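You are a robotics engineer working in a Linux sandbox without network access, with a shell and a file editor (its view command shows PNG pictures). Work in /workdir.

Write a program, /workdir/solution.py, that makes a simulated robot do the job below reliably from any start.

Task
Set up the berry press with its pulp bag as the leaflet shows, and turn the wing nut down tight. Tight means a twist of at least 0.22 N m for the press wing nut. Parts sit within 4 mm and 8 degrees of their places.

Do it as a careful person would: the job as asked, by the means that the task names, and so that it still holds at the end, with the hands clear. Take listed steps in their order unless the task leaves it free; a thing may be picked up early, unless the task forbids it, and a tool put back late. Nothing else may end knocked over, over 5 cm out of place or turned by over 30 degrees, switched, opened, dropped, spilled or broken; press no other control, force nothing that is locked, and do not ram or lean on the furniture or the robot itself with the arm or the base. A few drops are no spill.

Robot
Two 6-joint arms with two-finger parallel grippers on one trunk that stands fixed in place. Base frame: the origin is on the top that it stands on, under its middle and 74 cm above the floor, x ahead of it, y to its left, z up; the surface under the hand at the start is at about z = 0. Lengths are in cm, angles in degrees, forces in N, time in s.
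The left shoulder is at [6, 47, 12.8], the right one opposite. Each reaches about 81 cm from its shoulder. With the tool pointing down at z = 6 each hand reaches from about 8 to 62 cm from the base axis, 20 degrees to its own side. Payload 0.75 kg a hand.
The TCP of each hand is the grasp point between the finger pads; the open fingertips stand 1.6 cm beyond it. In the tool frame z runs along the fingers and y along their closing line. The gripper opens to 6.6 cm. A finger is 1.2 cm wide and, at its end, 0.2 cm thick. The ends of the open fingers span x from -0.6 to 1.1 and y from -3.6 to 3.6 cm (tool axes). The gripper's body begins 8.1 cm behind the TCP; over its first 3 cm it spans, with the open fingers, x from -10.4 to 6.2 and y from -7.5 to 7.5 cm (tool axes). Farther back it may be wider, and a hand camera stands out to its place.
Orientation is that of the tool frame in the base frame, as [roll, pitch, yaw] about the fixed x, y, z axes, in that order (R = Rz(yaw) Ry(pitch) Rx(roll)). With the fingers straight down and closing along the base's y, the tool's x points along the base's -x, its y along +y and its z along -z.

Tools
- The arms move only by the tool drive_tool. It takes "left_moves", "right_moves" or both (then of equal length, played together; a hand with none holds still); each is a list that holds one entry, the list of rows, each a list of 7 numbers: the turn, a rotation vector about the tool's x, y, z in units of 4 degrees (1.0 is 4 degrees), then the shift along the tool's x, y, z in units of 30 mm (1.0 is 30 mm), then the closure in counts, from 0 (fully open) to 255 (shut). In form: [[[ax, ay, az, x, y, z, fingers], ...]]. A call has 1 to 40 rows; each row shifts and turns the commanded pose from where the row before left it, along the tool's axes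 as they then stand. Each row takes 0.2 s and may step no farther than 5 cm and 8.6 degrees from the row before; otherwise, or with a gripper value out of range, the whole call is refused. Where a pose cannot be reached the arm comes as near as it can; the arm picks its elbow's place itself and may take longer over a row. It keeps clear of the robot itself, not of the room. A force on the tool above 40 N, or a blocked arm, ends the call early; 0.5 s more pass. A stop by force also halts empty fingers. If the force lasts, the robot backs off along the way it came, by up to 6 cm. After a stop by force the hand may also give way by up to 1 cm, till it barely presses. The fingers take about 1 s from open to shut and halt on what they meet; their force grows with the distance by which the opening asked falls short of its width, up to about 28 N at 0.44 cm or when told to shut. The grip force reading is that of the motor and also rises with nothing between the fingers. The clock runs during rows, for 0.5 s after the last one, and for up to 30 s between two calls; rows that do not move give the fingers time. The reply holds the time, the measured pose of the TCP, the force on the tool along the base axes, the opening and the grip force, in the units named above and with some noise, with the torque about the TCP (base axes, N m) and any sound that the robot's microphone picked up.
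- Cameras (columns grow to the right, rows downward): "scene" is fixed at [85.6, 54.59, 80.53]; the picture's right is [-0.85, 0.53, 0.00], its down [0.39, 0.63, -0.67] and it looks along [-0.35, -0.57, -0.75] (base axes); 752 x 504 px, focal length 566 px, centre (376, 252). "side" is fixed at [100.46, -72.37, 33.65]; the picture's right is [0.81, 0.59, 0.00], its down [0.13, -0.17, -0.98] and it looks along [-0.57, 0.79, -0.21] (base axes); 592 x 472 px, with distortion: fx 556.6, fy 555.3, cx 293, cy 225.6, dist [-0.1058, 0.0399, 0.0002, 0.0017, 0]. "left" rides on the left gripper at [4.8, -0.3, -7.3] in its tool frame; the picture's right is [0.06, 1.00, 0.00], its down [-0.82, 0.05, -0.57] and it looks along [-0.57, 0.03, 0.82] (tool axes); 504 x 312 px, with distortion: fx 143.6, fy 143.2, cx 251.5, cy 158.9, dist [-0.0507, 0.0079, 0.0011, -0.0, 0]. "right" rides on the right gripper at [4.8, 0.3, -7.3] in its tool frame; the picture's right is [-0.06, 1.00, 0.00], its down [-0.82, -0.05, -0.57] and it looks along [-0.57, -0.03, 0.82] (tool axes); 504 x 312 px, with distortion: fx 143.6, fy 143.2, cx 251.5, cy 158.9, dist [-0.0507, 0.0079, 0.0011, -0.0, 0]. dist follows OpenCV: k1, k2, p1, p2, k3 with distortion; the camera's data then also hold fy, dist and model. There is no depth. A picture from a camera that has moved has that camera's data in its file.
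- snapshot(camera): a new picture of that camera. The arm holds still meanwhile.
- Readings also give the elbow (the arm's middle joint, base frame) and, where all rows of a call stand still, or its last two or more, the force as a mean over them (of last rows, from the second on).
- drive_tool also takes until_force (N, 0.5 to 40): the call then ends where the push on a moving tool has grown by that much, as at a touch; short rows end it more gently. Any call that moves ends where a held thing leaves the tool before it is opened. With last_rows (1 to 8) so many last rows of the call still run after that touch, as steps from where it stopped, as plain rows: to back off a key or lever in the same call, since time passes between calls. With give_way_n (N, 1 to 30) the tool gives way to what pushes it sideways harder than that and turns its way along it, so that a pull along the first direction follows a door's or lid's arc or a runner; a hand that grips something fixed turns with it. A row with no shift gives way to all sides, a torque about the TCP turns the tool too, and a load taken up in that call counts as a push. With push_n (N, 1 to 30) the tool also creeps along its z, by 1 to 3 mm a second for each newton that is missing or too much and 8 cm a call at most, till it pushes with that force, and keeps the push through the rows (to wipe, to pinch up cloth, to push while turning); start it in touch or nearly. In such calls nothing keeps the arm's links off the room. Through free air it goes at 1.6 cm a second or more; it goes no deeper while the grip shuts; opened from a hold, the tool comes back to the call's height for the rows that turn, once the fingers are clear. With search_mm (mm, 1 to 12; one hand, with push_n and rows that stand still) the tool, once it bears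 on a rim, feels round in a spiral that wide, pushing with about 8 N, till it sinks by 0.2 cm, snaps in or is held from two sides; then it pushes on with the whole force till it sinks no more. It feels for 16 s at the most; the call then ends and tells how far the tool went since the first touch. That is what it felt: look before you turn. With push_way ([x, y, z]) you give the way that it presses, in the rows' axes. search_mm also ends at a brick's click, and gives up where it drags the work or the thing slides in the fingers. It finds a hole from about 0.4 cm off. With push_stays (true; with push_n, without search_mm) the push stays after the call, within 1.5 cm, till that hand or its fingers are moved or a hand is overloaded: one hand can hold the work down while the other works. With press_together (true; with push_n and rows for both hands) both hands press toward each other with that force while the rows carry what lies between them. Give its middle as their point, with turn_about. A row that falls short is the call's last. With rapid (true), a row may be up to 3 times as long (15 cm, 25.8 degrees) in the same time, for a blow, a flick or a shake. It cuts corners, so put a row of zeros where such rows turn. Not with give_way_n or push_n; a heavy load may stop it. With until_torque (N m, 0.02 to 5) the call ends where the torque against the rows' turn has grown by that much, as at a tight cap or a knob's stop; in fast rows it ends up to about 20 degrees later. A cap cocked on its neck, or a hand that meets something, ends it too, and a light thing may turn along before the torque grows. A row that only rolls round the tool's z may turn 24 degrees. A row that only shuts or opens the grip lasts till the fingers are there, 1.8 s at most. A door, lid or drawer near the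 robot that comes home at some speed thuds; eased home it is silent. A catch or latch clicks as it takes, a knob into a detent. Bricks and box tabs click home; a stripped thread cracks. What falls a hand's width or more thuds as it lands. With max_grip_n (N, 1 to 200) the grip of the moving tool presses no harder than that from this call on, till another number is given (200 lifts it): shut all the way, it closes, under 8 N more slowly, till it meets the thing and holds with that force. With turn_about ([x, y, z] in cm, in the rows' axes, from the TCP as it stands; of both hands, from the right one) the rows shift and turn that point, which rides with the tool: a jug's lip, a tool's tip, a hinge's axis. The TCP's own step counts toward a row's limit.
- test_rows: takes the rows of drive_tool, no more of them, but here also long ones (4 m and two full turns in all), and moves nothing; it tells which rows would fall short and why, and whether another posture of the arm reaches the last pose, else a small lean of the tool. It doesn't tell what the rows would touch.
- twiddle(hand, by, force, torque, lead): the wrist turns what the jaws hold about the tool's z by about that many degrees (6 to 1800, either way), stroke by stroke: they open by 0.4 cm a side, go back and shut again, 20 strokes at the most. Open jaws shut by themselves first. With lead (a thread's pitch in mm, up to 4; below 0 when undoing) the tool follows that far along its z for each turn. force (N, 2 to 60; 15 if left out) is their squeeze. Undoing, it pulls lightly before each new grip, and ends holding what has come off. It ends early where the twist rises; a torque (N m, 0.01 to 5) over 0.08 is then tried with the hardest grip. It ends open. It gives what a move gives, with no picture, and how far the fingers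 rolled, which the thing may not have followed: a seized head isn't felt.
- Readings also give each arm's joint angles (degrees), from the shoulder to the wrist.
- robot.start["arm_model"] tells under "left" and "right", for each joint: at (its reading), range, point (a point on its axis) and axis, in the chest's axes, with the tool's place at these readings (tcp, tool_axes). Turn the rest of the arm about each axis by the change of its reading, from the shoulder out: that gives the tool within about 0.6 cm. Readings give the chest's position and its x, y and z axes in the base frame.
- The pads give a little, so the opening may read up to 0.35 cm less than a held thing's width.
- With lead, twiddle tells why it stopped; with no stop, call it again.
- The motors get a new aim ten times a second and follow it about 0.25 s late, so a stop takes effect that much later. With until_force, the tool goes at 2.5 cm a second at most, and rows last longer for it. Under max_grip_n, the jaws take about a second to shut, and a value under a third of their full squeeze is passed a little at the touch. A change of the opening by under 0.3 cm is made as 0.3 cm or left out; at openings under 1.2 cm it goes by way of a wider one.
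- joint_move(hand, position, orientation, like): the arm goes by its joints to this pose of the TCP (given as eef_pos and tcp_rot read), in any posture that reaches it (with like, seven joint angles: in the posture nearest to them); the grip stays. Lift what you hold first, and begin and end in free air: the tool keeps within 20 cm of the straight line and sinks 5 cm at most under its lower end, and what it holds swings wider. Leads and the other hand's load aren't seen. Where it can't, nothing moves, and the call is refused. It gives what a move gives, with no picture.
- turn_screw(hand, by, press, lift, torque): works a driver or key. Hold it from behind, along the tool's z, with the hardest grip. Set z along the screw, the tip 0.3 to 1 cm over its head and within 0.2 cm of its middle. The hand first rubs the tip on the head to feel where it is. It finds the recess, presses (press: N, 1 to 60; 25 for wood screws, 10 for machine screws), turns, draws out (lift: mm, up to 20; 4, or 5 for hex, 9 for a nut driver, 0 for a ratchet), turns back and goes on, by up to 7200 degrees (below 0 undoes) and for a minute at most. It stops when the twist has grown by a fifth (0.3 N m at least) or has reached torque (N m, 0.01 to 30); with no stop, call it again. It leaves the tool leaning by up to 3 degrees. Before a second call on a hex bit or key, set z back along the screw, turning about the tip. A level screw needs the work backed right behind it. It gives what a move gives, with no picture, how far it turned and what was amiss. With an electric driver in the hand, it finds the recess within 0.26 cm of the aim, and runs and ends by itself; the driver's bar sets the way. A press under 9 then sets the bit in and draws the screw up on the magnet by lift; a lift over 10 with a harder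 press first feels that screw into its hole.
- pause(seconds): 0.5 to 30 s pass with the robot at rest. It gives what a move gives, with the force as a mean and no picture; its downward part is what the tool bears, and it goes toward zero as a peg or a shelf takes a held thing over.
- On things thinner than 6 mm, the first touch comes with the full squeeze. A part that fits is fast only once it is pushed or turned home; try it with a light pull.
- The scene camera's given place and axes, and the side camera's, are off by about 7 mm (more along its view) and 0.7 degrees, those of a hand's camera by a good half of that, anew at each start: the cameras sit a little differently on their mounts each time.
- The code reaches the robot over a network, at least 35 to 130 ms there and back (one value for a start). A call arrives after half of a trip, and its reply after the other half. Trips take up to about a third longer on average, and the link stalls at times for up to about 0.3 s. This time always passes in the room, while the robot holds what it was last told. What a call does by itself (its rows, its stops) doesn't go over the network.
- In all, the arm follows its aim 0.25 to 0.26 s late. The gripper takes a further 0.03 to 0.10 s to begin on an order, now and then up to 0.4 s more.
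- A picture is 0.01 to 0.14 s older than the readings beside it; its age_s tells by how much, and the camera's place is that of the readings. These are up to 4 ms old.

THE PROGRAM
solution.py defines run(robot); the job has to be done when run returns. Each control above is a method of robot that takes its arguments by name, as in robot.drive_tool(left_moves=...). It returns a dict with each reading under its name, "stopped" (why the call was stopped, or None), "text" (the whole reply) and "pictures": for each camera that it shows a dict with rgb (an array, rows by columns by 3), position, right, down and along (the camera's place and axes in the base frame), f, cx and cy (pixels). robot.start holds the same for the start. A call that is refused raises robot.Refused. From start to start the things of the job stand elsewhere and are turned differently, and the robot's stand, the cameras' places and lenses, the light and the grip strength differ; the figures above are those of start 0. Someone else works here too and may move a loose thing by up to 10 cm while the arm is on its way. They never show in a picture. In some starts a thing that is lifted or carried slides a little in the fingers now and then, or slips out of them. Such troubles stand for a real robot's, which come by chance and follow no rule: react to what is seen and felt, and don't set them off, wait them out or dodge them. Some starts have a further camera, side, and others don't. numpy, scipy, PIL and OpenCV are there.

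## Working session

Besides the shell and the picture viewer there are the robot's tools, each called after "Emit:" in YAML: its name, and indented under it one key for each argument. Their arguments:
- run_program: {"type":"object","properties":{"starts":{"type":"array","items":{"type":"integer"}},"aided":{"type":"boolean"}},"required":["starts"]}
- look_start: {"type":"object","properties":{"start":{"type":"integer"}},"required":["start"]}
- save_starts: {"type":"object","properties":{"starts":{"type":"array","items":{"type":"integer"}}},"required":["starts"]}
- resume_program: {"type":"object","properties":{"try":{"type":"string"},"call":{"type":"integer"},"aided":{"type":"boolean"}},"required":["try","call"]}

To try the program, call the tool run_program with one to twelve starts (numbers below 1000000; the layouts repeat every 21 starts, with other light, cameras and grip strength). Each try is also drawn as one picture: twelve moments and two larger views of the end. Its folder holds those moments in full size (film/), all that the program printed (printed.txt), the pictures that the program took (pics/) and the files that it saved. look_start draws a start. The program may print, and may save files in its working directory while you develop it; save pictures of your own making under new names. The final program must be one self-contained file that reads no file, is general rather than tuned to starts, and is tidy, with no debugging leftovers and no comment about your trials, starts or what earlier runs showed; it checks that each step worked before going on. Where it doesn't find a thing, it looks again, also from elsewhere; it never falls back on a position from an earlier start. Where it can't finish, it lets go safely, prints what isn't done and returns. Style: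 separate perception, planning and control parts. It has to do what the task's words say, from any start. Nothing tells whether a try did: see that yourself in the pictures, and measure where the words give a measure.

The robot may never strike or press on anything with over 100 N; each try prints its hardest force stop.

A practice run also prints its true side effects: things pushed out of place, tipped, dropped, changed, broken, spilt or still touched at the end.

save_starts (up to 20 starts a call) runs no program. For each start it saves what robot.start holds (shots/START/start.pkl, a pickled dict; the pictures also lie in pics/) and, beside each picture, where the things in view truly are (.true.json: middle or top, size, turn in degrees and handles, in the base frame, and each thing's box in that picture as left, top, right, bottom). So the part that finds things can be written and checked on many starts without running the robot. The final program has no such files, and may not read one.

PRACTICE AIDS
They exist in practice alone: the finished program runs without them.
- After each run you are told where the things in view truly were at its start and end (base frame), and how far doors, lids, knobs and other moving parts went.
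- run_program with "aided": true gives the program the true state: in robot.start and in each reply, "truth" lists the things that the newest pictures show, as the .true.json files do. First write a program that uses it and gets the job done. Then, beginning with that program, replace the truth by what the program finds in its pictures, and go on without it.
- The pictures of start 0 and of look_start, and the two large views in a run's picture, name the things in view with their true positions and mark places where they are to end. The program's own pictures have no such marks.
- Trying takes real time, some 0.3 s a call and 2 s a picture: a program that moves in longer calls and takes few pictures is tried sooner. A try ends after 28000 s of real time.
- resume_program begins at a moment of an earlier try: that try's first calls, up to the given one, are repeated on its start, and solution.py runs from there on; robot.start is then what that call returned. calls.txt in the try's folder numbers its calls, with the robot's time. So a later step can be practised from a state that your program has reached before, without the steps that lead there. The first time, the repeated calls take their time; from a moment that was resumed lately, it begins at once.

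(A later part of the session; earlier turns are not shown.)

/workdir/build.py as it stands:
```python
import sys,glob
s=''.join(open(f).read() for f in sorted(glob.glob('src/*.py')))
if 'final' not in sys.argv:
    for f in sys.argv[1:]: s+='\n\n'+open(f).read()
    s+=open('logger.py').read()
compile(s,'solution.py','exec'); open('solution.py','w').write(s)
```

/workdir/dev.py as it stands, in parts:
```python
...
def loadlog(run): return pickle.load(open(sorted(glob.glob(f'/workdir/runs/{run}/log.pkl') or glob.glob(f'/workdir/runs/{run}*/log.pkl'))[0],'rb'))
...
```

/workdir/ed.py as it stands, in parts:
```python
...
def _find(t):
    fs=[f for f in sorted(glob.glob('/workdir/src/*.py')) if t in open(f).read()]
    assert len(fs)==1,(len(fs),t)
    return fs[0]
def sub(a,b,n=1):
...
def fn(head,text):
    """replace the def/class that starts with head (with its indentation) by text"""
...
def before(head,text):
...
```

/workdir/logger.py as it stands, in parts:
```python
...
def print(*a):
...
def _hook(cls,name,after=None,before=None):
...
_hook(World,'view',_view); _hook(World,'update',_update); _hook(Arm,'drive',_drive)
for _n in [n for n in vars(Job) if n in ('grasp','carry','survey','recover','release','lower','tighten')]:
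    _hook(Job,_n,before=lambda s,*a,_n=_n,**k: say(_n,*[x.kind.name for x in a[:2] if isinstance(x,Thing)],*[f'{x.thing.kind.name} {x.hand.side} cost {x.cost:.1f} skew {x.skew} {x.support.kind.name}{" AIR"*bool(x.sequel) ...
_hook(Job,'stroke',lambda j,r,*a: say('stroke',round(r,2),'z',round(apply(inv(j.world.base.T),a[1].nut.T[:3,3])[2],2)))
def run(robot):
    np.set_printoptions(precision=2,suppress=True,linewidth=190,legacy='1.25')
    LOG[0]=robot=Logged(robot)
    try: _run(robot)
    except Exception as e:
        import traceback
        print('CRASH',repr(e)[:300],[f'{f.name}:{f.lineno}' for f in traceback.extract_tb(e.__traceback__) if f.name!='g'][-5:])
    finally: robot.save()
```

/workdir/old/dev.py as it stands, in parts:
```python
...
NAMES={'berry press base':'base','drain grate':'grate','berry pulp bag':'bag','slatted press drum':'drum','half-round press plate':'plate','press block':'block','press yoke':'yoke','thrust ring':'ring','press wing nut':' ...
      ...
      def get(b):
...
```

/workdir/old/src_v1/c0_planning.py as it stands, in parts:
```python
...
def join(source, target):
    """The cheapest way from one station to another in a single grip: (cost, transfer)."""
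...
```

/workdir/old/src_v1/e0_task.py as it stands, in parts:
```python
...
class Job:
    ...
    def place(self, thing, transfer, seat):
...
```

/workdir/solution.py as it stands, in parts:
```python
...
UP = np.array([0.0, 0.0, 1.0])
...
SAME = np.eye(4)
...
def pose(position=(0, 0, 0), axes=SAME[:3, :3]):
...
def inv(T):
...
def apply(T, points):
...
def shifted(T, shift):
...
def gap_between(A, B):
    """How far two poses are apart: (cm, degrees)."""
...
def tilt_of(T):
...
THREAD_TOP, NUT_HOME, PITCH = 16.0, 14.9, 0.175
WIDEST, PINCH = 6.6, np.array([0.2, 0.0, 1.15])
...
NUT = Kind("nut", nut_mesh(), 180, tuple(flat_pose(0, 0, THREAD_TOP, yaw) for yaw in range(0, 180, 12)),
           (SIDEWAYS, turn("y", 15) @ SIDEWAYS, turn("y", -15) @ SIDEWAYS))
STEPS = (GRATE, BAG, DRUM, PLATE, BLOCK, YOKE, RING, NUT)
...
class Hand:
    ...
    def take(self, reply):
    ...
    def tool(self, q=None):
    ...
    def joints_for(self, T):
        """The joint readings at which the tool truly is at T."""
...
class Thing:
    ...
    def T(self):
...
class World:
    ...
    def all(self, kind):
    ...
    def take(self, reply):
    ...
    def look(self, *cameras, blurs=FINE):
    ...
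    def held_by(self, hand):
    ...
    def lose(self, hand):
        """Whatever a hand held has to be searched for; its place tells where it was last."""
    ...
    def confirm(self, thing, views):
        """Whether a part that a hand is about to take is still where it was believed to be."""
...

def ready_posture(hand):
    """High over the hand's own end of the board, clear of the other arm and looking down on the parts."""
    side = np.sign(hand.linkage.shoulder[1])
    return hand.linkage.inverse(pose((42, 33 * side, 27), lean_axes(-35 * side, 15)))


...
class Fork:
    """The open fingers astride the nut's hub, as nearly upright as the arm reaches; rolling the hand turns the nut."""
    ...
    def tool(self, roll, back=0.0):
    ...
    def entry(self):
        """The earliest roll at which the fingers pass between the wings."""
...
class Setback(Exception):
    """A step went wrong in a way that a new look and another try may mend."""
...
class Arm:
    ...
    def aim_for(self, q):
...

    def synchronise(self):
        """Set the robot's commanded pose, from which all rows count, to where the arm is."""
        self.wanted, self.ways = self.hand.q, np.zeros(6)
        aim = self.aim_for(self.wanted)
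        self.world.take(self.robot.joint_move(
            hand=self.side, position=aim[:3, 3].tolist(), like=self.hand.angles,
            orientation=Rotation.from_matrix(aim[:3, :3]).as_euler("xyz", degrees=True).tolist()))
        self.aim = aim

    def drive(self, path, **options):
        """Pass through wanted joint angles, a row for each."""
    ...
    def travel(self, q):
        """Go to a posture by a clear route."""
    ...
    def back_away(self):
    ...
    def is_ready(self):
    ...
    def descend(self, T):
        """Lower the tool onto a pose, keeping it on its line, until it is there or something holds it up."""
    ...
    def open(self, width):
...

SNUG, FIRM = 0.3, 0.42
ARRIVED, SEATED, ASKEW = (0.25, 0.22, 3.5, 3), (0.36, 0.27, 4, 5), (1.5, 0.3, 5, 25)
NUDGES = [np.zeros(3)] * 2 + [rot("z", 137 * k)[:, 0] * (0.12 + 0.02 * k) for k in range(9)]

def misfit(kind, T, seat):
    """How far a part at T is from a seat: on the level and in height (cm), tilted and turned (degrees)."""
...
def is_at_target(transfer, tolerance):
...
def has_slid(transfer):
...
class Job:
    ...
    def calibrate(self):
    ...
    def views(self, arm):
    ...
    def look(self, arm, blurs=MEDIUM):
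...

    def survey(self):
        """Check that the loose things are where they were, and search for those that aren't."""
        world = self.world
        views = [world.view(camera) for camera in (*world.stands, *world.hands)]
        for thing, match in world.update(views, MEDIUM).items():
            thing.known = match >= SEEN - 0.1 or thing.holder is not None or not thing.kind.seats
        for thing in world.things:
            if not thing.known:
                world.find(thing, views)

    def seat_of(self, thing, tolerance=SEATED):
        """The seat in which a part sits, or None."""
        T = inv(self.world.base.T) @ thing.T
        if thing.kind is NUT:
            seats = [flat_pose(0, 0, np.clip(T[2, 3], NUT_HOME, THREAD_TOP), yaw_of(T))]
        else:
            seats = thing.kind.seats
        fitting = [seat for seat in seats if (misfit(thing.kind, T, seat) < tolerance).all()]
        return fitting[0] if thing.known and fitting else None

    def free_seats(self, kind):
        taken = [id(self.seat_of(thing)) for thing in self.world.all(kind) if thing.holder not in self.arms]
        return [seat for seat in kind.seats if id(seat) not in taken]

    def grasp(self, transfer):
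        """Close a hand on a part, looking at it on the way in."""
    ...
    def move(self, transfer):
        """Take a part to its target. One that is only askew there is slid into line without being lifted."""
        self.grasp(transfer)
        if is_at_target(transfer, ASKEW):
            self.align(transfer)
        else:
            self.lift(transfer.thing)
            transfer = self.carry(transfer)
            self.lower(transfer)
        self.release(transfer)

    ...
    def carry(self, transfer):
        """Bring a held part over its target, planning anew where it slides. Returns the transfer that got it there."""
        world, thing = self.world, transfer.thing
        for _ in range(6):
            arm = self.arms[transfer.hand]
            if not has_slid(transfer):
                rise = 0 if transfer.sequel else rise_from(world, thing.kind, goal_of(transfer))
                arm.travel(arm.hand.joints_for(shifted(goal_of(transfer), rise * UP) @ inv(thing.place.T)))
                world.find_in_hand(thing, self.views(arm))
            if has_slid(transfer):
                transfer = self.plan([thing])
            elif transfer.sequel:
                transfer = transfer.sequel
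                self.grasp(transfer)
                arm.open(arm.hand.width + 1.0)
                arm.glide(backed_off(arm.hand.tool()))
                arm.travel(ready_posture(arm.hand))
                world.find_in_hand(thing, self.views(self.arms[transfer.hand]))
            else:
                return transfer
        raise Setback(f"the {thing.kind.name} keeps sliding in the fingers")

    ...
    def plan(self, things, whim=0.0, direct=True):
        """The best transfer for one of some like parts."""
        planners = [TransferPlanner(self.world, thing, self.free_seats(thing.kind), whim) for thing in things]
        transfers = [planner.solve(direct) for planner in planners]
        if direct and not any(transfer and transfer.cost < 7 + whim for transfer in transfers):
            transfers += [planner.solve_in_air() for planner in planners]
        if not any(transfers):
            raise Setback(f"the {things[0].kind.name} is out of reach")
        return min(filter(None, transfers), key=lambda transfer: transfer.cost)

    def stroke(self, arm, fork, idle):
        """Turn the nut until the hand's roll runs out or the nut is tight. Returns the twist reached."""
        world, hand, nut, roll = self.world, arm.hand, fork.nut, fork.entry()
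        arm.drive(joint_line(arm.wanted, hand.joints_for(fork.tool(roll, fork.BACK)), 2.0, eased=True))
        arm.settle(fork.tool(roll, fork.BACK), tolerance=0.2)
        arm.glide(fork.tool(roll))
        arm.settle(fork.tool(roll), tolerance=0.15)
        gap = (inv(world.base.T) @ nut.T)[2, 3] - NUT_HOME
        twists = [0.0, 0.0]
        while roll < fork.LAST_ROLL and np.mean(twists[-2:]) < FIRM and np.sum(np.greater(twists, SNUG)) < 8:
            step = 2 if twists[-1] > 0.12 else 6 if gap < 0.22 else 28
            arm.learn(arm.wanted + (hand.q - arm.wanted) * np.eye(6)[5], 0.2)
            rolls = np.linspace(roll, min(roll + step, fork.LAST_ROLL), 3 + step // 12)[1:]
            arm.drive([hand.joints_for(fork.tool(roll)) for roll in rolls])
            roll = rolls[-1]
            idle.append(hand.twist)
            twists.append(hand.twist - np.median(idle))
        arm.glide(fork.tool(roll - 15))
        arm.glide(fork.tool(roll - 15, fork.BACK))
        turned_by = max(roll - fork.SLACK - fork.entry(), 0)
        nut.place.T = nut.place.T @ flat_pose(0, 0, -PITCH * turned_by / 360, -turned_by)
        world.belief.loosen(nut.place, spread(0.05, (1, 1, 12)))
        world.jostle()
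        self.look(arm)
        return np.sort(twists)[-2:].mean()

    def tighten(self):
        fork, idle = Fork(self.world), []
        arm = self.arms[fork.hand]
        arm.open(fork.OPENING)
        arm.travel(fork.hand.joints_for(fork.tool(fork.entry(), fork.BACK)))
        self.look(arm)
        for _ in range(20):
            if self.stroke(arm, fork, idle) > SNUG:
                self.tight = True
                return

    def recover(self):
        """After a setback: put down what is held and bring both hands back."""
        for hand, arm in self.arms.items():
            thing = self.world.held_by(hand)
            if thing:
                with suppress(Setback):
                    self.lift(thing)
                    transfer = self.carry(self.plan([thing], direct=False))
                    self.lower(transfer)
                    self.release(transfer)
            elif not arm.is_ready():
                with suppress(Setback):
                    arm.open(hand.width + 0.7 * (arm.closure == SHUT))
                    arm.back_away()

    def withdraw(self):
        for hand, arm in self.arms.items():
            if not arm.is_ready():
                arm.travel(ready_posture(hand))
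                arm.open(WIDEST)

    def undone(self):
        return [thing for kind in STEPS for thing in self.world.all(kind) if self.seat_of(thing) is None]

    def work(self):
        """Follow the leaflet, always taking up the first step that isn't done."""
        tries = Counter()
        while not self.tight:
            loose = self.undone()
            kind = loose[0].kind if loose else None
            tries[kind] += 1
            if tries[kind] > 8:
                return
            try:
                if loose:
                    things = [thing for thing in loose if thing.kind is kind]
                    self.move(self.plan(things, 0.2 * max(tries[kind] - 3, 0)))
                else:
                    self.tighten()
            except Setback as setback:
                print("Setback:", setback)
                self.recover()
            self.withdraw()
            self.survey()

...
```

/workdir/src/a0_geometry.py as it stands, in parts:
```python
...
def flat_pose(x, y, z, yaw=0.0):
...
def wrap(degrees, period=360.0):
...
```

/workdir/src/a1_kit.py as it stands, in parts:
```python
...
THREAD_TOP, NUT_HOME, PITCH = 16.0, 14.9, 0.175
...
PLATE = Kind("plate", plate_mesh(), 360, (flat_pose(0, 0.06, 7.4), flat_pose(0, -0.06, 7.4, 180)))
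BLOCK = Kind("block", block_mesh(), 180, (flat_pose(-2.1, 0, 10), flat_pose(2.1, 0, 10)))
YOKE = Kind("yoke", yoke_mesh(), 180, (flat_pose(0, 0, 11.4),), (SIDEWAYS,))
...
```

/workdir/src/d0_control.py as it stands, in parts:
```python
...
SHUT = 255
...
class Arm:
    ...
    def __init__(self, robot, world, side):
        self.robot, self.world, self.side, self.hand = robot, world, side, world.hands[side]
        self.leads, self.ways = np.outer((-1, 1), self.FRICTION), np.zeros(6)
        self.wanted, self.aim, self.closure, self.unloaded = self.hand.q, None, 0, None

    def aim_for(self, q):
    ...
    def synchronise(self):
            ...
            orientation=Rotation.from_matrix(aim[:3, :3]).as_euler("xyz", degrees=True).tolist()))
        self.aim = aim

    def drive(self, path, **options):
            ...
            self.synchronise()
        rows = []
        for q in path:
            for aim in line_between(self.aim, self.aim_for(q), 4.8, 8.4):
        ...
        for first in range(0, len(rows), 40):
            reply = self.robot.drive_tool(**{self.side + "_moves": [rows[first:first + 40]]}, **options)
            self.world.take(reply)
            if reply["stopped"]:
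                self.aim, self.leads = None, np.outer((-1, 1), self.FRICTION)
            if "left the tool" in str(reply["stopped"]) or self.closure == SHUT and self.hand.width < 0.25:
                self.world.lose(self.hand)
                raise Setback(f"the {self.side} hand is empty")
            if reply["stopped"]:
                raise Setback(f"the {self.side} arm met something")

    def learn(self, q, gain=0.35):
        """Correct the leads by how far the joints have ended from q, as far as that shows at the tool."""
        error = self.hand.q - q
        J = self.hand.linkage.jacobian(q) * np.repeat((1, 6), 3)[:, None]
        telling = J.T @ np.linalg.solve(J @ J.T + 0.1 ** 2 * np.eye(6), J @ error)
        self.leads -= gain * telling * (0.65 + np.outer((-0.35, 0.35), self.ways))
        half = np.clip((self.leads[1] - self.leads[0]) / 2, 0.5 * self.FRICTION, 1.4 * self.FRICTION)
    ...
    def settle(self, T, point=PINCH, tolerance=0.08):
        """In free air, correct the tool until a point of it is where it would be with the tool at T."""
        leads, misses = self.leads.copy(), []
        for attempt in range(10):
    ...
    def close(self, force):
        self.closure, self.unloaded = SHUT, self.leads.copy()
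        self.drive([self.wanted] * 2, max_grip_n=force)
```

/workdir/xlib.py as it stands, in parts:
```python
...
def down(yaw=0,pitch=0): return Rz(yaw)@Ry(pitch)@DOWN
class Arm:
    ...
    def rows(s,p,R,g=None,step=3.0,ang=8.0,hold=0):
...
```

```bash
cd /workdir && cat > tmp/e.py <<'EOF'
import sys; sys.path.insert(0,'/workdir')
from ed import *
sub("ARRIVED, SEATED, ASKEW = (0.25, 0.22, 3.5, 3), (0.36, 0.27, 4, 5), (1.5, 0.3, 5, 25)",
    "# Tolerances for a part's misfit. A part under others shows less of itself, so it is judged more leniently.\nARRIVED, SEATED, COVERED, ASKEW = (0.25, 0.22, 3.5, 3), (0.36, 0.27, 4, 5), (0.52, 0.4, 6, 7), (1.5, 0.3, 5, 25)")
sub("def ready_posture(hand):","def ready_posture(hand, x=42, y=33, z=27):")
sub("pose((42, 33 * side, 27)","pose((x, y * side, z)")
sub("NUDGES = [","LOOKOUTS = ((48, 14, 30), (34, 44, 24), (52, 42, 22))\nNUDGES = [")
fn("    def survey(self):",'''
    def survey(self):
        stack = self.stack()
        self.world.survey([thing for thing in stack if thing.kind is not stack[-1].kind])

    def look_around(self, things):
        """Look for some things from other places too, until they are found."""
        for lookout, (hand, arm) in itertools.product(LOOKOUTS, self.arms.items()):
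            if all(thing.known for thing in things):
                return
            with suppress(Setback):
                arm.travel(ready_posture(hand, *lookout))
                self.survey()
            self.withdraw()

    def stack(self):
        """The parts on the press, from the bottom up."""
        return [thing for kind in STEPS for thing in self.world.all(kind) if thing.holder is self.world.base]
''')
fn("    def free_seats(self",'''
    def free_seats(self, thing):
        taken = [id(self.seat_of(other, ASKEW)) for other in self.stack() if other is not thing]
        return [seat for seat in thing.kind.seats if id(seat) not in taken]
''')
sub("self.free_seats(thing.kind), whim) for thing in things]","self.free_seats(thing), whim) for thing in things if thing.known]")
sub('''            raise Setback(f"the {things[0].kind.name} is out of reach")''','''            raise Setback(f"the {things[0].kind.name} is out of {'reach' if planners else 'sight'}")''')
sub('''        self.grasp(transfer)
        if is_at_target(transfer, ASKEW):''','''        if transfer.thing.holder is not transfer.hand:
            self.grasp(transfer)
        if is_at_target(transfer, ASKEW):''')
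sub('''            if has_slid(transfer):
                transfer = self.plan([thing])''','''            if has_slid(transfer) or not (self.stack() or world.confirm(world.base, self.views(arm))):
                transfer = self.plan([thing])''')
sub('''        gap = (inv(world.base.T) @ nut.T)[2, 3] - NUT_HOME
''','')
sub("6 if gap < 0.22 else 28","6 if self.play() < 0.22 else 28")
before("    def stroke(self",'''
    def play(self):
        """How far the nut still has to go down."""
        return self.world.all(NUT)[0].place.T[2, 3] - NUT_HOME
''')
fn("    def tighten(self",'''
    def tighten(self):
        fork, idle = Fork(self.world), []
        arm = self.arms[fork.hand]
        arm.open(fork.OPENING)
        arm.travel(fork.hand.joints_for(fork.tool(fork.entry(), fork.BACK)))
        self.look(arm)
        for _ in range(20):
            twist = self.stroke(arm, fork, idle)
            if self.seat_of(fork.nut, ASKEW) is None:
                raise Setback("the nut isn't straight on its thread")
            if twist > SNUG and self.play() > 0.3:
                raise Setback("the nut binds before it is down")
            if twist > SNUG:
                self.tight = True
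                return
''')
fn("    def withdraw(self",'''
    def withdraw(self):
        """Bring the empty hands back to where they wait."""
        for hand, arm in self.arms.items():
            for attempt in range(3):
                if not arm.is_ready() and not self.world.held_by(hand):
                    with suppress(Setback):
                        if attempt:
                            arm.back_away()
                        arm.travel(ready_posture(hand))
                        arm.open(WIDEST)

    def let_go(self):
        """Set down whatever is still held, right below the hand."""
        for hand, arm in self.arms.items():
            if self.world.held_by(hand):
                with suppress(Setback):
                    arm.descend(shifted(hand.tool(), -apply(hand.tool(), PINCH) * UP))
                self.world.lose(hand)
        self.recover()
        self.withdraw()
''')
fn("    def undone(self",'''
    def undone(self):
        """The parts that aren't in their seats, in the leaflet's order."""
        top = max((STEPS.index(thing.kind) for thing in self.stack()), default=0)
        return [thing for step, kind in enumerate(STEPS) for thing in self.world.all(kind)
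                if self.seat_of(thing, COVERED if step < top else SEATED) is None]

    def next_step(self):
        """A name for what comes next, and the action, which takes the number of earlier tries at it."""
        loose, stack = self.undone(), self.stack()
        if not loose or NUT not in (thing.kind for thing in loose):
            return "tighten the nut", lambda tries: self.tighten()
        if stack and STEPS.index(stack[-1].kind) > STEPS.index(loose[0].kind):
            return f"take off the {stack[-1].kind.name}", partial(self.handle, stack[-1:], False)
        return f"seat the {loose[0].kind.name}", partial(self.handle, [t for t in loose if t.kind is loose[0].kind], True)

    def handle(self, things, direct, tries):
        """Move one of some like parts on by one leg of its way. After some tries, vary the choice of ways."""
        self.look_around([self.world.base, self.world.leaflet] + things)
        if not (self.world.base.known and self.world.leaflet.known):
            raise Setback("the press or its leaflet is out of sight")
        self.move(self.plan(things, 0.2 * max(tries - 2, 0), direct))
''')
fn("    def work(self",'''
    def work(self):
        """Follow the leaflet, always taking up the first step that isn't done."""
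        tries = Counter()
        self.calibrate()
        self.survey()
        while not self.tight:
            name, action = self.next_step()
            if tries[name] == MOST_TRIES:
                raise Setback(f"couldn't {name}")
            try:
                action(tries[name])
            except Setback as setback:
                print("Setback:", setback)
                self.recover()
            tries[name] += 1
            self.withdraw()
            self.survey()
''')
sub("SNUG, FIRM = 0.3, 0.42\n","MOST_TRIES = 12\nSNUG, FIRM = 0.3, 0.42\n")
sub('"""After a setback: put down what is held and bring both hands back."""','"""After a setback: put down what is held, and draw an empty hand away from whatever it is near."""')
fn("def run(robot",'''
def run(robot):
    job = Job(robot)
    try:
        job.work()
    except (Setback, robot.Refused) as reason:
        print("Giving up:", reason)
        job.let_go()
    left = [f"the {thing.kind.name} isn't in its place" for thing in job.undone()] + ["the nut isn't tight"] * (not job.tight)
    print("Not done: " + "; ".join(left) if left else "The press is set up and its wing nut is tight.")
''')
fn("    def synchronise(self",'''
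    def synchronise(self):
        """Set the robot's commanded pose, from which all rows count, to where the arm is."""
        self.wanted, self.ways = self.hand.q, np.zeros(6)
        self.aim = self.aim_for(self.wanted)
        with suppress(self.robot.Refused):
            self.world.take(self.robot.joint_move(
                hand=self.side, position=self.aim[:3, 3].tolist(), like=self.hand.angles,
                orientation=Rotation.from_matrix(self.aim[:3, :3]).as_euler("xyz", degrees=True).tolist()))
''')
EOF
python tmp/e.py; sed -i "s/'grasp','carry','survey','recover'/'grasp','carry','survey','recover'/" logger.py
cat >> logger.py <<'EOF'
def _find0(w,t,*a): t._was=(t.T,t.known)
def _find1(w,r,t,views,m=0):
    d=gap_between(t._was[0],t.T)
    if len(views)>1 and np.any(t._was[0]!=SAME) and LOG[0].n>34: (print if d[0]>1.5 or not t.known else say)(' find',t.kind.name,t.known,f'was {m:.2f} moved {d[0]:.1f}',np.round(apply(inv(w.base.T),t.T[:3,3]),1),'tilt',round(tilt_of(t.T)))
_hook(World,'find',_find1,_find0)
EOF
python build.py && python -m pyflakes solution.py 2>/dev/null | head
```

```text
(no output)
```

Emit:
run_program:
  starts: [6,7,0,4]
  aided: true

```text
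start 6: the program ran to its end; ended at 1291 s after 1056 calls; force stops 0; side effects: none; picture: runs/029_start6/film.png
truly, at the start (base frame, cm): berry press base middle [43.3, -4.3, 9.3], turned 83.0 degrees; drain grate middle [60.4, -5.7, 2.2], turned 151.0 degrees; berry pulp bag middle [51.2, -34.2, 2.9], turned -83.0 degrees; slatted press drum middle [37.1, -24.6, 4.4], turned 83.0 degrees; half-round press plate middle [38.4, 13.5, 2.5], turned 83.0 degrees; press block middle [44.7, 22.0, 1.9], turned 85.0 degrees; half-round press plate middle [48.5, 12.2, 2.5], turned -97.0 degrees; press block middle [34.8, 26.7, 1.9], turned -163.0 degrees; press yoke middle [61.7, 20.9, 2.2], turned 19.0 degrees; thrust ring middle [53.6, 25.6, 1.4], turned -158.0 degrees; press wing nut middle [64.1, 6.9, 2.3], turned -122.0 degrees; leaflet middle [21.6, -1.4, 14.2], turned 83.0 degrees; project board middle [37.8, -3.5, 0.5], turned 83.0 degrees
truly, at the end (base frame, cm): berry press base middle [43.3, -4.3, 9.3], turned 82.0 degrees; berry pulp bag middle [43.3, -4.5, 6.3], turned -107.0 degrees; slatted press drum middle [43.3, -4.3, 7.2], turned 4.0 degrees; half-round press plate middle [40.7, -4.1, 9.9], turned 83.0 degrees; press block middle [42.9, -6.4, 11.9], turned -97.0 degrees; half-round press plate middle [45.9, -4.7, 9.9], turned -97.0 degrees; press block middle [43.5, -2.3, 11.9], turned -97.0 degrees; press yoke middle [43.3, -4.2, 13.6], turned -97.0 degrees; thrust ring middle [43.2, -4.2, 15.4], turned -112.0 degrees; press wing nut middle [43.3, -4.3, 17.3], turned 156.0 degrees; project board middle [37.8, -3.6, 0.5], turned 83.0 degrees; leaflet middle [21.6, -1.5, 14.2], turned 83.0 degrees
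[1056] The press is set up and its wing nut is tight.

start 7: the program ran to its end; ended at 1336 s after 1101 calls; force stops 0; side effects: none; picture: runs/029_start7/film.png
truly, at the start (base frame, cm): berry press base middle [42.9, -2.3, 9.3], turned 87.0 degrees; drain grate middle [58.0, -14.7, 2.2], turned -82.0 degrees; berry pulp bag middle [52.6, -36.7, 2.9], turned 95.0 degrees; slatted press drum middle [38.3, -23.1, 4.4], turned 87.0 degrees; half-round press plate middle [36.7, 15.0, 2.5], turned 87.0 degrees; press block middle [42.3, 23.9, 1.9], turned 89.0 degrees; half-round press plate middle [49.9, 14.8, 2.5], turned 113.0 degrees; press block middle [34.3, 26.9, 1.9], turned 5.0 degrees; press yoke middle [60.6, 18.4, 2.2], turned -47.0 degrees; thrust ring middle [64.9, 3.0, 1.1], turned -39.0 degrees; press wing nut middle [53.5, 34.0, 1.3], turned 40.0 degrees; leaflet middle [21.0, -1.2, 14.2], turned 87.0 degrees; project board middle [37.4, -2.1, 0.5], turned 87.0 degrees
truly, at the end (base frame, cm): berry press base middle [42.9, -2.3, 9.3], turned 87.0 degrees; berry pulp bag middle [42.8, -2.4, 6.3], turned -144.0 degrees; slatted press drum middle [42.9, -2.4, 7.2], turned 19.0 degrees; half-round press plate middle [45.6, -2.5, 9.9], turned -93.0 degrees; press block middle [42.7, -4.4, 11.9], turned 88.0 degrees; half-round press plate middle [40.2, -2.2, 9.9], turned 87.0 degrees; press block middle [43.0, -0.3, 11.9], turned 88.0 degrees; press yoke middle [43.0, -2.3, 13.6], turned -92.0 degrees; thrust ring middle [42.9, -2.3, 15.4], turned -112.0 degrees; press wing nut middle [42.9, -2.3, 17.3], turned -137.0 degrees; project board middle [37.4, -2.1, 0.5], turned 87.0 degrees; leaflet middle [21.0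, -1.2, 14.2], turned 87.0 degrees
[1101] The press is set up and its wing nut is tight.

start 0: the program ran to its end; ended at 1184 s after 963 calls; force stops 0; side effects: none; picture: runs/029_start0/film.png
truly, at the start (base frame, cm): berry press base middle [40.2, -1.3, 9.3], turned 87.0 degrees; drain grate middle [53.1, -13.5, 2.2], turned 87.0 degrees; berry pulp bag middle [51.0, -31.5, 2.9], turned 25.0 degrees; slatted press drum middle [35.6, -22.1, 4.4], turned 87.0 degrees; half-round press plate middle [33.9, 16.0, 2.5], turned 87.0 degrees; press block middle [39.5, 25.0, 1.9], turned 89.0 degrees; half-round press plate middle [52.3, 15.6, 2.5], turned 103.0 degrees; press block middle [29.7, 29.8, 1.9], turned -81.0 degrees; press yoke middle [57.2, -2.7, 2.2], turned 30.0 degrees; thrust ring middle [41.1, 31.1, 1.4], turned -81.0 degrees; press wing nut middle [50.6, 34.9, 1.7], turned -98.0 degrees; leaflet middle [18.3, -0.2, 14.2], turned 87.0 degrees; project board middle [34.7, -1.0, 0.5], turned 87.0 degrees
truly, at the end (base frame, cm): berry press base middle [40.2, -1.3, 9.3], turned 87.0 degrees; berry pulp bag middle [40.2, -1.4, 6.3], turned 139.0 degrees; slatted press drum middle [40.1, -1.3, 7.2], turned 31.0 degrees; half-round press plate middle [42.6, -1.5, 9.9], turned -92.0 degrees; press block middle [40.2, 0.7, 11.9], turned -92.0 degrees; half-round press plate middle [37.5, -1.3, 9.9], turned 87.0 degrees; press block middle [40.0, -3.5, 11.9], turned 87.0 degrees; press yoke middle [40.0, -1.4, 13.6], turned 87.0 degrees; thrust ring middle [40.2, -1.3, 15.4], turned -24.0 degrees; press wing nut middle [40.2, -1.3, 17.3], turned 65.0 degrees; project board middle [34.7, -1.1, 0.5], turned 87.0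 degrees; leaflet middle [18.3, -0.2, 14.2], turned 87.0 degrees
[963] The press is set up and its wing nut is tight.

start 4: the program ran to its end; ended at 1259 s after 1083 calls; force stops 0; side effects: none; picture: runs/029_start4/film.png
truly, at the start (base frame, cm): berry press base middle [41.3, -2.0, 9.3], turned 91.0 degrees; drain grate middle [54.9, -13.3, 2.2], turned 91.0 degrees; berry pulp bag middle [58.0, -27.9, 2.9], turned -178.0 degrees; slatted press drum middle [38.1, -23.0, 4.4], turned 91.0 degrees; half-round press plate middle [33.9, 14.9, 2.5], turned 91.0 degrees; press block middle [38.9, 24.2, 1.9], turned 93.0 degrees; half-round press plate middle [44.1, 15.1, 2.5], turned -89.0 degrees; press block middle [57.8, 23.3, 1.9], turned 91.0 degrees; press yoke middle [60.0, 16.6, 2.2], turned -136.0 degrees; thrust ring middle [54.8, -3.3, 1.4], turned -38.0 degrees; press wing nut middle [55.2, 27.7, 2.3], turned 173.0 degrees; leaflet middle [19.4, -2.3, 14.2], turned 91.0 degrees; project board middle [35.8, -2.0, 0.5], turned 91.0 degrees
truly, at the end (base frame, cm): berry press base middle [41.3, -2.0, 9.3], turned 91.0 degrees; berry pulp bag middle [41.3, -2.1, 6.3], turned -116.0 degrees; slatted press drum middle [41.4, -2.0, 7.2], turned 94.0 degrees; half-round press plate middle [38.7, -2.0, 9.9], turned 90.0 degrees; press block middle [41.3, -4.0, 11.9], turned -89.0 degrees; half-round press plate middle [43.9, -1.9, 9.9], turned -90.0 degrees; press block middle [41.3, 0.1, 11.9], turned 91.0 degrees; press yoke middle [41.4, -2.0, 13.6], turned -90.0 degrees; thrust ring middle [41.3, -1.9, 15.4], turned -18.0 degrees; press wing nut middle [41.3, -2.0, 17.3], turned 90.0 degrees; project board middle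 [35.8, -2.1, 0.5], turned 91.0 degrees; leaflet middle [19.4, -2.3, 14.2], turned 91.0 degrees
[1083] The press is set up and its wing nut is tight.
```

```bash
cd /workdir && ls runs/029_start6 && cat > ck.py <<'EOF'
"""ck.py prefix: true end state and events of logged runs"""
from dev import *
for run in sorted(glob.glob(f'runs/{sys.argv[1]}*')):
    L=loadlog(os.path.basename(run)); T=[d['truth'] for name,k,d in L if name=='snapshot' and k['camera']=='scene' and d.get('truth')]
    P=[d['text'] for name,k,d in L if k=='print']; s=''
    if T:
        T=T[-1]; b=[u for u in T if 'base' in u['name']][0]; B=flat_pose(*b['centre'][:2],.9,b['yaw'])
        for kind in STEPS:
            for u in T:
                if NAMES[u['name']]!=kind.name: continue
                c=apply(inv(B),u['centre']); d=min((c-apply(S,kind.mesh.centre)+(S[:3,3]*[0,1,0] if kind is PLATE else 0) for S in kind.seats),key=np.linalg.norm)
                if kind is NUT: d[2]+=THREAD_TOP-15
                y=wrap(u['yaw']-b['yaw'],180) if kind in(PLATE,BLOCK,YOKE) else 0
                s+=f" {kind.name[:2]} {np.linalg.norm(d):.2f}"+(f"/{y:.0f}" if abs(y)>1.5 else '')+(f"/t{u['tilt']}" if u['tilt']>1 else '')+'!!'*int(np.linalg.norm(d)>.33 or abs(y)>6)
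    st=[p for p in P if p.startswith('stroke')]
    print(run[5:],s,'| grasps',sum(p.startswith('grasp') for p in P),'air',sum(p.startswith('grasp') and 'AIR' in p for p in P),'setb',sum(p.startswith('Setb') for p in P),'finds',sum(p.startswith(' find') for p in P),'strokes',len(st),st[-1][7:] if st else '')
EOF
export OMP_NUM_THREADS=1 OPENBLAS_NUM_THREADS=1; python ck.py 029; python build.py final; du -sh runs; df -h . | tail -1
```

```text
calls.txt
film
film.png
log.pkl
pics
printed.txt
solution.py
029_start0  ba 0.10 dr 0.10 pl 0.24 pl 0.16 bl 0.15 bl 0.14 yo 0.23 ri 0.10 nu 0.01 | grasps 10 air 0 setb 0 finds 0 strokes 13 0.46 z 14.95
029_start4  gr 0.03 ba 0.10 dr 0.10 pl 0.06 pl 0.06 bl 0.11 bl 0.04 yo 0.12 ri 0.14 nu 0.01 | grasps 11 air 0 setb 0 finds 0 strokes 15 0.47 z 14.94
029_start6  ba 0.20 dr 0.01 pl 0.17 pl 0.04 bl 0.11 bl 0.12 yo 0.12 ri 0.17 nu 0.01 | grasps 11 air 1 setb 0 finds 0 strokes 13 0.44 z 14.92
029_start7  gr 0.10 ba 0.14 dr 0.10 pl 0.10 pl 0.08 bl 0.09 bl 0.10 yo 0.12 ri 0.10 nu 0.01 | grasps 13 air 2 setb 0 finds 0 strokes 13 0.47 z 14.92
2.7G	runs
/dev/vda        252G  4.5G   77G   6% /
```

Emit:
run_program:
  starts: [2]

```text
start 2: the program ran to its end; ended at 2660 s after 1318 calls; force stops 0; side effects: none; picture: runs/030_start2/film.png
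truly, at the start (base frame, cm): berry press base middle [39.8, -0.5, 9.3], turned 84.0 degrees; drain grate middle [51.9, -13.4, 2.2], turned 84.0 degrees; berry pulp bag middle [48.4, -35.5, 2.9], turned -170.0 degrees; slatted press drum middle [34.0, -21.0, 4.4], turned 84.0 degrees; half-round press plate middle [34.6, 17.2, 2.5], turned 84.0 degrees; press block middle [40.7, 25.8, 1.9], turned 86.0 degrees; half-round press plate middle [45.2, 34.6, 2.3], turned -102.0 degrees; press block middle [58.0, 20.3, 1.9], turned 90.0 degrees; press yoke middle [46.8, 17.0, 2.2], turned -101.0 degrees; thrust ring middle [58.7, -1.0, 1.4], turned -81.0 degrees; press wing nut middle [56.2, 33.7, 1.8], turned -76.0 degrees; leaflet middle [18.0, 2.0, 14.2], turned 84.0 degrees; project board middle [34.3, 0.1, 0.5], turned 84.0 degrees
truly, at the end (base frame, cm): berry press base middle [48.5, -13.6, 9.3], turned 41.0 degrees; berry pulp bag middle [48.4, -13.5, 6.3], turned 23.0 degrees; slatted press drum middle [48.6, -13.9, 7.2], turned -45.0 degrees; half-round press plate middle [46.4, 12.2, 2.5], turned 143.0 degrees; press block middle [40.7, 25.8, 1.9], turned 86.0 degrees; half-round press plate middle [45.1, 33.8, 2.4], turned -105.0 degrees; press block middle [58.0, 20.3, 1.9], turned 90.0 degrees; press yoke middle [48.5, 17.7, 2.2], turned -78.0 degrees; thrust ring middle [58.9, -1.3, 1.4], turned -85.0 degrees; press wing nut middle [56.2, 33.7, 1.8], turned -76.0 degrees; leaflet middle [38.8, -9.2, 14.4], turned 8.0 degrees; project board middle [34.3, 0.1, 0.5], turned 84.0 degrees
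Setback: the left hand is empty
Setback: the left hand is blocked
Setback: the press or its leaflet is out of sight
Setback: the press or its leaflet is out of sight
Setback: the press or its leaflet is out of sight
Setback: the press or its leaflet is out of sight
Setback: the press or its leaflet is out of sight
Setback: the press or its leaflet is out of sight
Setback: the press or its leaflet is out of sight
Setback: the press or its leaflet is out of sight
Setback: the press or its leaflet is out of sight
Setback: the press or its leaflet is out of sight
Giving up: couldn't seat the plate
Not done: the plate isn't in its place; the plate isn't in its place; the block isn't in its place; the block isn't in its place; the yoke isn't in its place; the ring isn't in its place; the nut isn't in its place; the nut isn't tight
```

View /workdir/runs/030_start2/film.png

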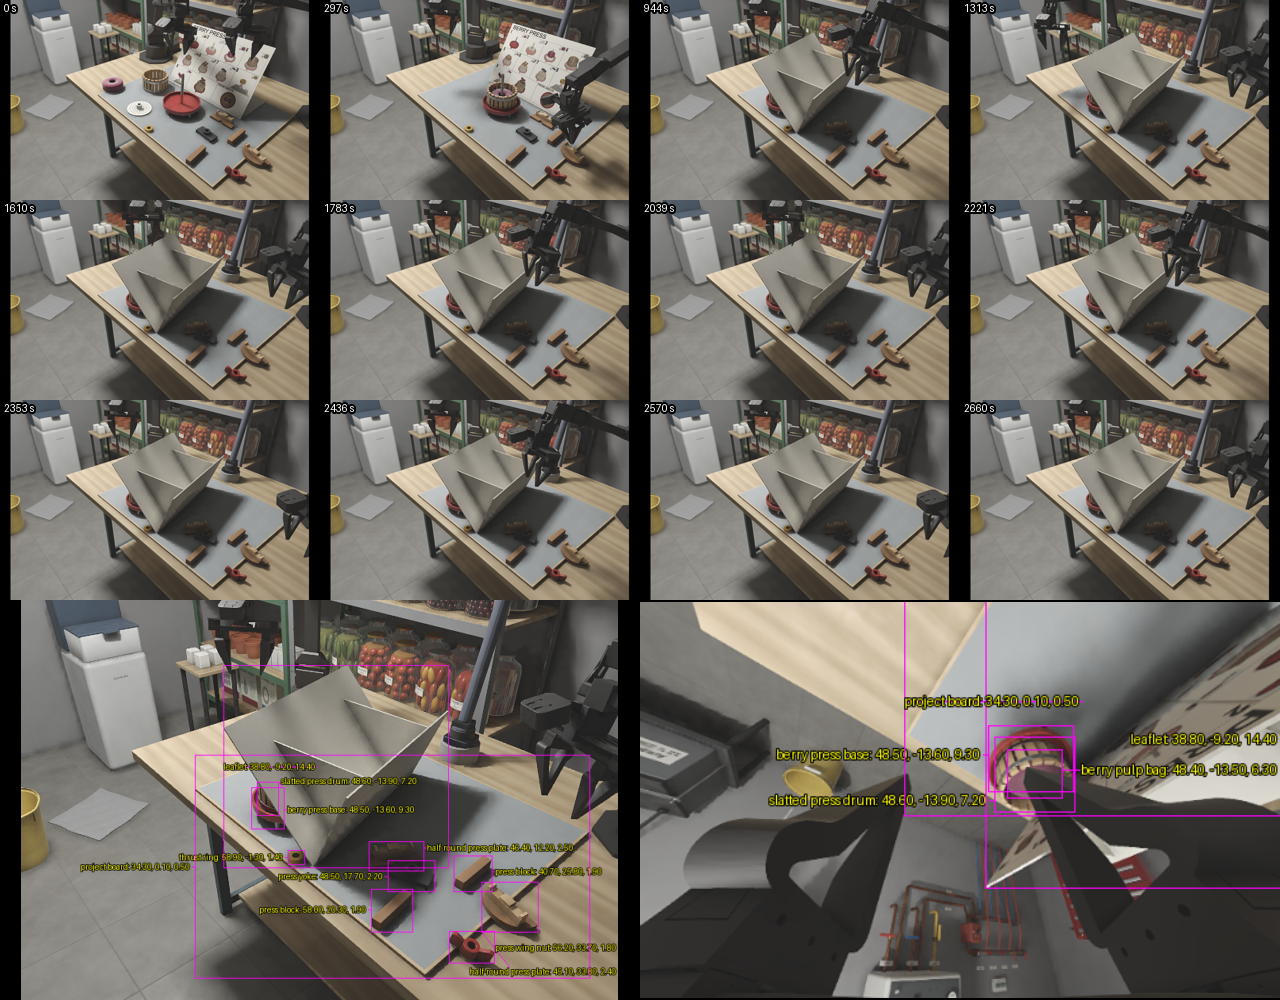

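```bash
cd /workdir && ls runs/030_start2/pics | wc -l; ls runs/030_start2/pics | grep png | sed -n '1,8p;100,104p'; grep -n -i -E "stop|left the|thud" runs/030_start2/calls.txt | head -20; sed -n '300,304p' runs/030_start2/calls.txt | cut -c1-250
```

```text
788
000_left.png
000_right.png
000_scene.png
000_side.png
004_left.png
006_left.png
008_left.png
010_left.png
1177_right.png
117_scene.png
1187_scene.png
1188_side.png
1189_left.png
300 393.9 s drive_tool
301 402.6 s drive_tool
302 411.1 s drive_tool
303 419.7 s drive_tool
304 421.9 s drive_tool
```

```bash
cd /workdir && sed -n '240,345p' runs/030_start2/calls.txt | awk '{printf "%s:%s:%s ", $1,$2,substr($4,1,4)}'; echo; python - <<'EOF'
import json,glob,numpy as np,re
for f in sorted(glob.glob('/workdir/runs/030_start2/pics/*_left.json'),key=lambda f:int(f.split('/')[-1].split('_')[0])):
    n=int(f.split('/')[-1].split('_')[0])
    if 235<n<380: d=json.load(open(f)); print(n,np.round(d['position'],1),np.round(d['along'],2))
EOF
```

```text
240:269.9:driv 241:272.0:driv 242:272.1:snap 243:272.1:snap 244:272.2:snap 245:277.4:driv 246:280.1:driv 247:280.1:snap 248:280.2:snap 249:280.3:snap 250:280.3:snap 251:284.4:driv 252:288.2:driv 253:288.2:snap 254:288.3:snap 255:288.4:snap 256:290.4:driv 257:290.4:snap 258:292.0:driv 259:292.8:driv 260:293.6:driv 261:294.9:driv 262:295.0:snap 263:297.2:driv 264:297.3:snap 265:297.4:snap 266:297.4:snap 267:302.2:driv 268:303.0:join 269:306.6:driv 270:310.5:driv 271:319.3:driv 272:321.5:driv 273:323.1:driv 274:331.7:driv 275:332.4:driv 276:333.6:driv 277:339.5:driv 278:340.3:driv 279:346.1:driv 280:346.9:driv 281:347.6:driv 282:348.6:driv 283:350.4:driv 284:351.1:driv 285:351.2:snap 286:351.3:snap 287:351.4:snap 288:351.4:snap 289:357.7:driv 290:358.8:driv 291:361.4:driv 292:364.6:driv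 293:364.6:snap 294:364.7:snap 295:364.8:snap 296:366.6:driv 297:375.2:driv 298:383.8:driv 299:392.4:driv 300:393.9:driv 301:402.6:driv 302:411.1:driv 303:419.7:driv 304:421.9:driv 305:430.5:driv 306:439.1:driv 307:447.7:driv 308:450.0:driv 309:458.7:driv 310:467.3:driv 311:475.9:driv 312:478.2:driv 313:479.2:driv 314:479.9:driv 315:481.3:driv 316:490.1:driv 317:496.2:driv 318:497.6:driv 319:499.4:driv 320:501.4:driv 321:502.1:driv 322:504.1:driv 323:506.1:driv 324:506.9:driv 325:506.9:snap 326:507.0:snap 327:507.1:snap 328:507.1:snap 329:523.0:driv 330:523.1:snap 331:523.2:snap 332:523.2:snap 333:523.3:snap 334:538.3:driv 335:539.1:driv 336:541.1:driv 337:543.1:driv 338:543.8:driv 339:545.8:driv 340:547.8:driv 341:548.5:driv 342:556.0:driv 343:556.0:snap 344:556.1:snap 345:556.2:snap 
271 [36.5 36.4 32.8] [ 0.65 -0.42 -0.63]
275 [44.8 35.  16. ] [-0.02 -0.44 -0.9 ]
279 [44.4 35.2 13.5] [-0.01 -0.45 -0.89]
284 [44.5 35.6 11.6] [-0.   -0.44 -0.9 ]
286 [44.6 35.6 15.1] [ 0.   -0.45 -0.9 ]
311 [-10.2  12.4  35.1] [ 0.15  0.84 -0.51]
317 [-12.8  27.1  25.7] [ 0.11  0.88 -0.46]
356 [37.2 39.4 30.1] [ 0.67 -0.37 -0.64]
361 [44.  20.7 33.1] [ 0.67 -0.37 -0.64]
375 [37.2 39.2 30.1] [ 0.67 -0.37 -0.64]
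```

```bash
cd /workdir && cat > solution.py <<'EOF'
def run(robot):
    print("\n".join(l for l in robot.start["text"].split("\n") if not l.startswith(("right","chest"))), robot.start.get("stopped"))
    r = robot.drive_tool(left_moves=[[[0,0,0,0,0,0,100]]*3])
    print(r["left_eef_pos"], r["left_tcp_rot"], r["left_joint angles"])
EOF
```

```text
(no output)
```

Emit:
resume_program:
  try: "030_start2"
  call: 269

```text
start 2: the program ran to its end; ended at 308 s after 1 calls; force stops 0; side effects: none; picture: runs/031_start2/film.png
truly, at the start (base frame, cm): berry press base middle [39.8, -0.5, 9.3], turned 84.0 degrees; drain grate middle [51.9, -13.4, 2.2], turned 84.0 degrees; berry pulp bag middle [48.4, -35.5, 2.9], turned -170.0 degrees; slatted press drum middle [34.0, -21.0, 4.4], turned 84.0 degrees; half-round press plate middle [34.6, 17.2, 2.5], turned 84.0 degrees; press block middle [40.7, 25.8, 1.9], turned 86.0 degrees; half-round press plate middle [45.2, 34.6, 2.3], turned -102.0 degrees; press block middle [58.0, 20.3, 1.9], turned 90.0 degrees; press yoke middle [46.8, 17.0, 2.2], turned -101.0 degrees; thrust ring middle [58.7, -1.0, 1.4], turned -81.0 degrees; press wing nut middle [56.2, 33.7, 1.8], turned -76.0 degrees; leaflet middle [18.0, 2.0, 14.2], turned 84.0 degrees; project board middle [34.3, 0.1, 0.5], turned 84.0 degrees
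truly, at the end (base frame, cm): berry press base middle [39.8, -0.5, 9.3], turned 84.0 degrees; drain grate middle [39.7, -0.4, 5.0], turned 91.0 degrees; berry pulp bag middle [39.6, -0.4, 6.3], turned 66.0 degrees; slatted press drum middle [39.8, -0.5, 7.2], turned -2.0 degrees; half-round press plate middle [34.6, 17.2, 2.5], turned 84.0 degrees; press block middle [40.7, 25.8, 1.9], turned 86.0 degrees; half-round press plate middle [45.1, 33.8, 2.4], turned -105.0 degrees; press block middle [58.0, 20.3, 1.9], turned 90.0 degrees; press yoke middle [46.8, 17.0, 2.2], turned -101.0 degrees; thrust ring middle [58.7, -1.0, 1.4], turned -81.0 degrees; press wing nut middle [56.2, 33.7, 1.8], turned -76.0 degrees; project board middle [34.3, 0.1, 0.5], turned 84.0 degrees; leaflet middle [18.0, 2.0, 14.2], turned 84.0 degrees
time_s: 306.6
left_eef_pos: [39.68, 11.36, 13.45]
left_tcp_rot: [173.7, -18.2, -37.4]
left_force: [-7.5, 7.8, -2.2]
left_moment: [-0.04, -0.08, 0.09]
left_gripper_width: 0.6
left_finger_force: 0.0
left_joint angles: [45.1, 15.3, 0.0, 90.0, 4.6, 56.0, -175.3]
left_elbow: [15.6, 37.31, 40.19]
left hand out of reach, approached as far as the arm can: row 15 (row 15: joint 6 at its end (1 is at the shoulder); short by 0.6 cm and 4.0 degrees)
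left joints allow a turn about the tool's z of: [0.0, -350.0] None
[39.68, 11.34, 13.47] [173.8, -17.7, -37.5] [45.1, 15.5, 0.0, 89.5, 4.6, 56.7, -175.3]
```

```bash
cd /workdir && cat > tmp/e.py <<'EOF'
import sys; sys.path.insert(0,'/workdir')
from ed import *
sub('''        self.leads, self.ways = np.outer((-1, 1), self.FRICTION), np.zeros(6)
        self.wanted, self.aim, self.closure, self.unloaded = self.hand.q, None, 0, None
''','''        self.closure = 0
        self.start_afresh()

    def start_afresh(self):
        """Want the arm where it is, and forget what was commanded and learned."""
        linkage = self.hand.linkage
        self.wanted, self.ways, self.aim = np.clip(self.hand.q, linkage.LOW, linkage.HIGH), np.zeros(6), None
        self.leads = self.unloaded = np.outer((-1, 1), self.FRICTION)
''')
sub('''        self.wanted, self.ways = self.hand.q, np.zeros(6)
        self.aim = self.aim_for(self.wanted)
''','''        self.aim = self.aim_for(self.wanted)
''')
sub('''            reply = self.robot.drive_tool(**{self.side + "_moves": [rows[first:first + 40]]}, **options)
            self.world.take(reply)
            if reply["stopped"]:
                self.aim, self.leads = None, np.outer((-1, 1), self.FRICTION)
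            if "left the tool" in str(reply["stopped"]) or self.closure == SHUT and self.hand.width < 0.25:
                self.world.lose(self.hand)
                raise Setback(f"the {self.side} hand is empty")
            if reply["stopped"]:
                raise Setback(f"the {self.side} arm met something")
''','''            reply = self.robot.drive_tool(**{self.side + "_moves": [rows[first:first + 40]]}, **options)
            self.world.take(reply)
            self.check(reply, aims[first:first + 40][-1])

    def check(self, reply, aim):
        """Make sure that the arm has followed its rows and still has what it held."""
        astray = "out of reach" in reply["text"] or np.greater(gap_between(aim, self.hand.read), (4, 20)).any()
        if reply["stopped"] or astray:
            self.start_afresh()
        if "left the tool" in str(reply["stopped"]) or self.closure == SHUT and self.hand.width < 0.25:
            self.world.lose(self.hand)
            raise Setback(f"the {self.side} hand is empty")
        if reply["stopped"] or astray:
            raise Setback(f"the {self.side} arm didn't get where it was sent")
''')
sub("        rows = []\n        for q in path:","        rows, aims = [], []\n        for q in path:")
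sub('''                self.aim = aim
        for first''','''                aims.append(aim)
                self.aim = aim
        for first''')
sub("        self.leads -= gain * telling","        self.leads = self.leads - gain * telling")
sub("leads, misses = self.leads.copy(), []","leads, misses = self.leads, []")
sub("SHUT, self.leads.copy()","SHUT, self.leads")
EOF
python tmp/e.py; export OMP_NUM_THREADS=1 OPENBLAS_NUM_THREADS=1; cat > sl.py <<'EOF'
"""sl.py [prefixes]: where slipped parts came to lie"""
from dev import *
for run in sorted(f for p in sys.argv[1:] or [''] for f in glob.glob(f'runs/{p}*/log.pkl')):
    L=[x for x in pickle.load(open(run,'rb')) if x[0]!='note']; T=None
    for i,(name,k,d) in enumerate(L):
        if d.get('truth') and k.get('camera','scene')=='scene': T=d['truth']
        if 'left the tool' in str(d.get('stopped')):
            A=next((d['truth'] for n,k,d in L[i:] if d.get('truth') and k.get('camera')=='scene'),None); o=''
            if A and T:
                b=[u for u in A if 'base' in u['name']][0]['centre']
                o=[(NAMES[u['name']],'from base',round(np.hypot(*np.subtract(u['centre'],b)[:2]),1),'z',u['centre'][2],'tilt',u['tilt']) for u in A if NAMES[u['name']] and any(v['name']==u['name'] for v in T) and min(np.linalg.norm(np.subtract(u['centre'],v['centre'])) for v in T if v['name']==u['name'])>.5]
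            print(run[5:-8],i,o)
EOF
python sl.py
```

```text
014_start2 39 
015_start13 106 
016_start13 80 [('bag', 'from base', 30.1, 'z', 2.9, 'tilt', 0)]
016_start13 179 [('bag', 'from base', 28.1, 'z', 2.9, 'tilt', 0)]
016_start13 220 [('bag', 'from base', 27.5, 'z', 2.9, 'tilt', 0)]
016_start13 258 []
016_start13 340 []
017_start13 101 
017_start2 181 
018_start13 333 []
018_start2 159 [('bag', 'from base', 42.4, 'z', 2.0, 'tilt', 0)]
018_start2 299 [('bag', 'from base', 39.2, 'z', 2.6, 'tilt', 8)]
018_start3 69 []
019_start13 34 []
021_start13 484 [('yoke', 'from base', 19.6, 'z', 2.2, 'tilt', 0)]
021_start2 315 [('plate', 'from base', 17.7, 'z', 2.5, 'tilt', 0)]
023_start2 264 []
```

```bash
cd /workdir && python build.py
```

```text
(no output)
```

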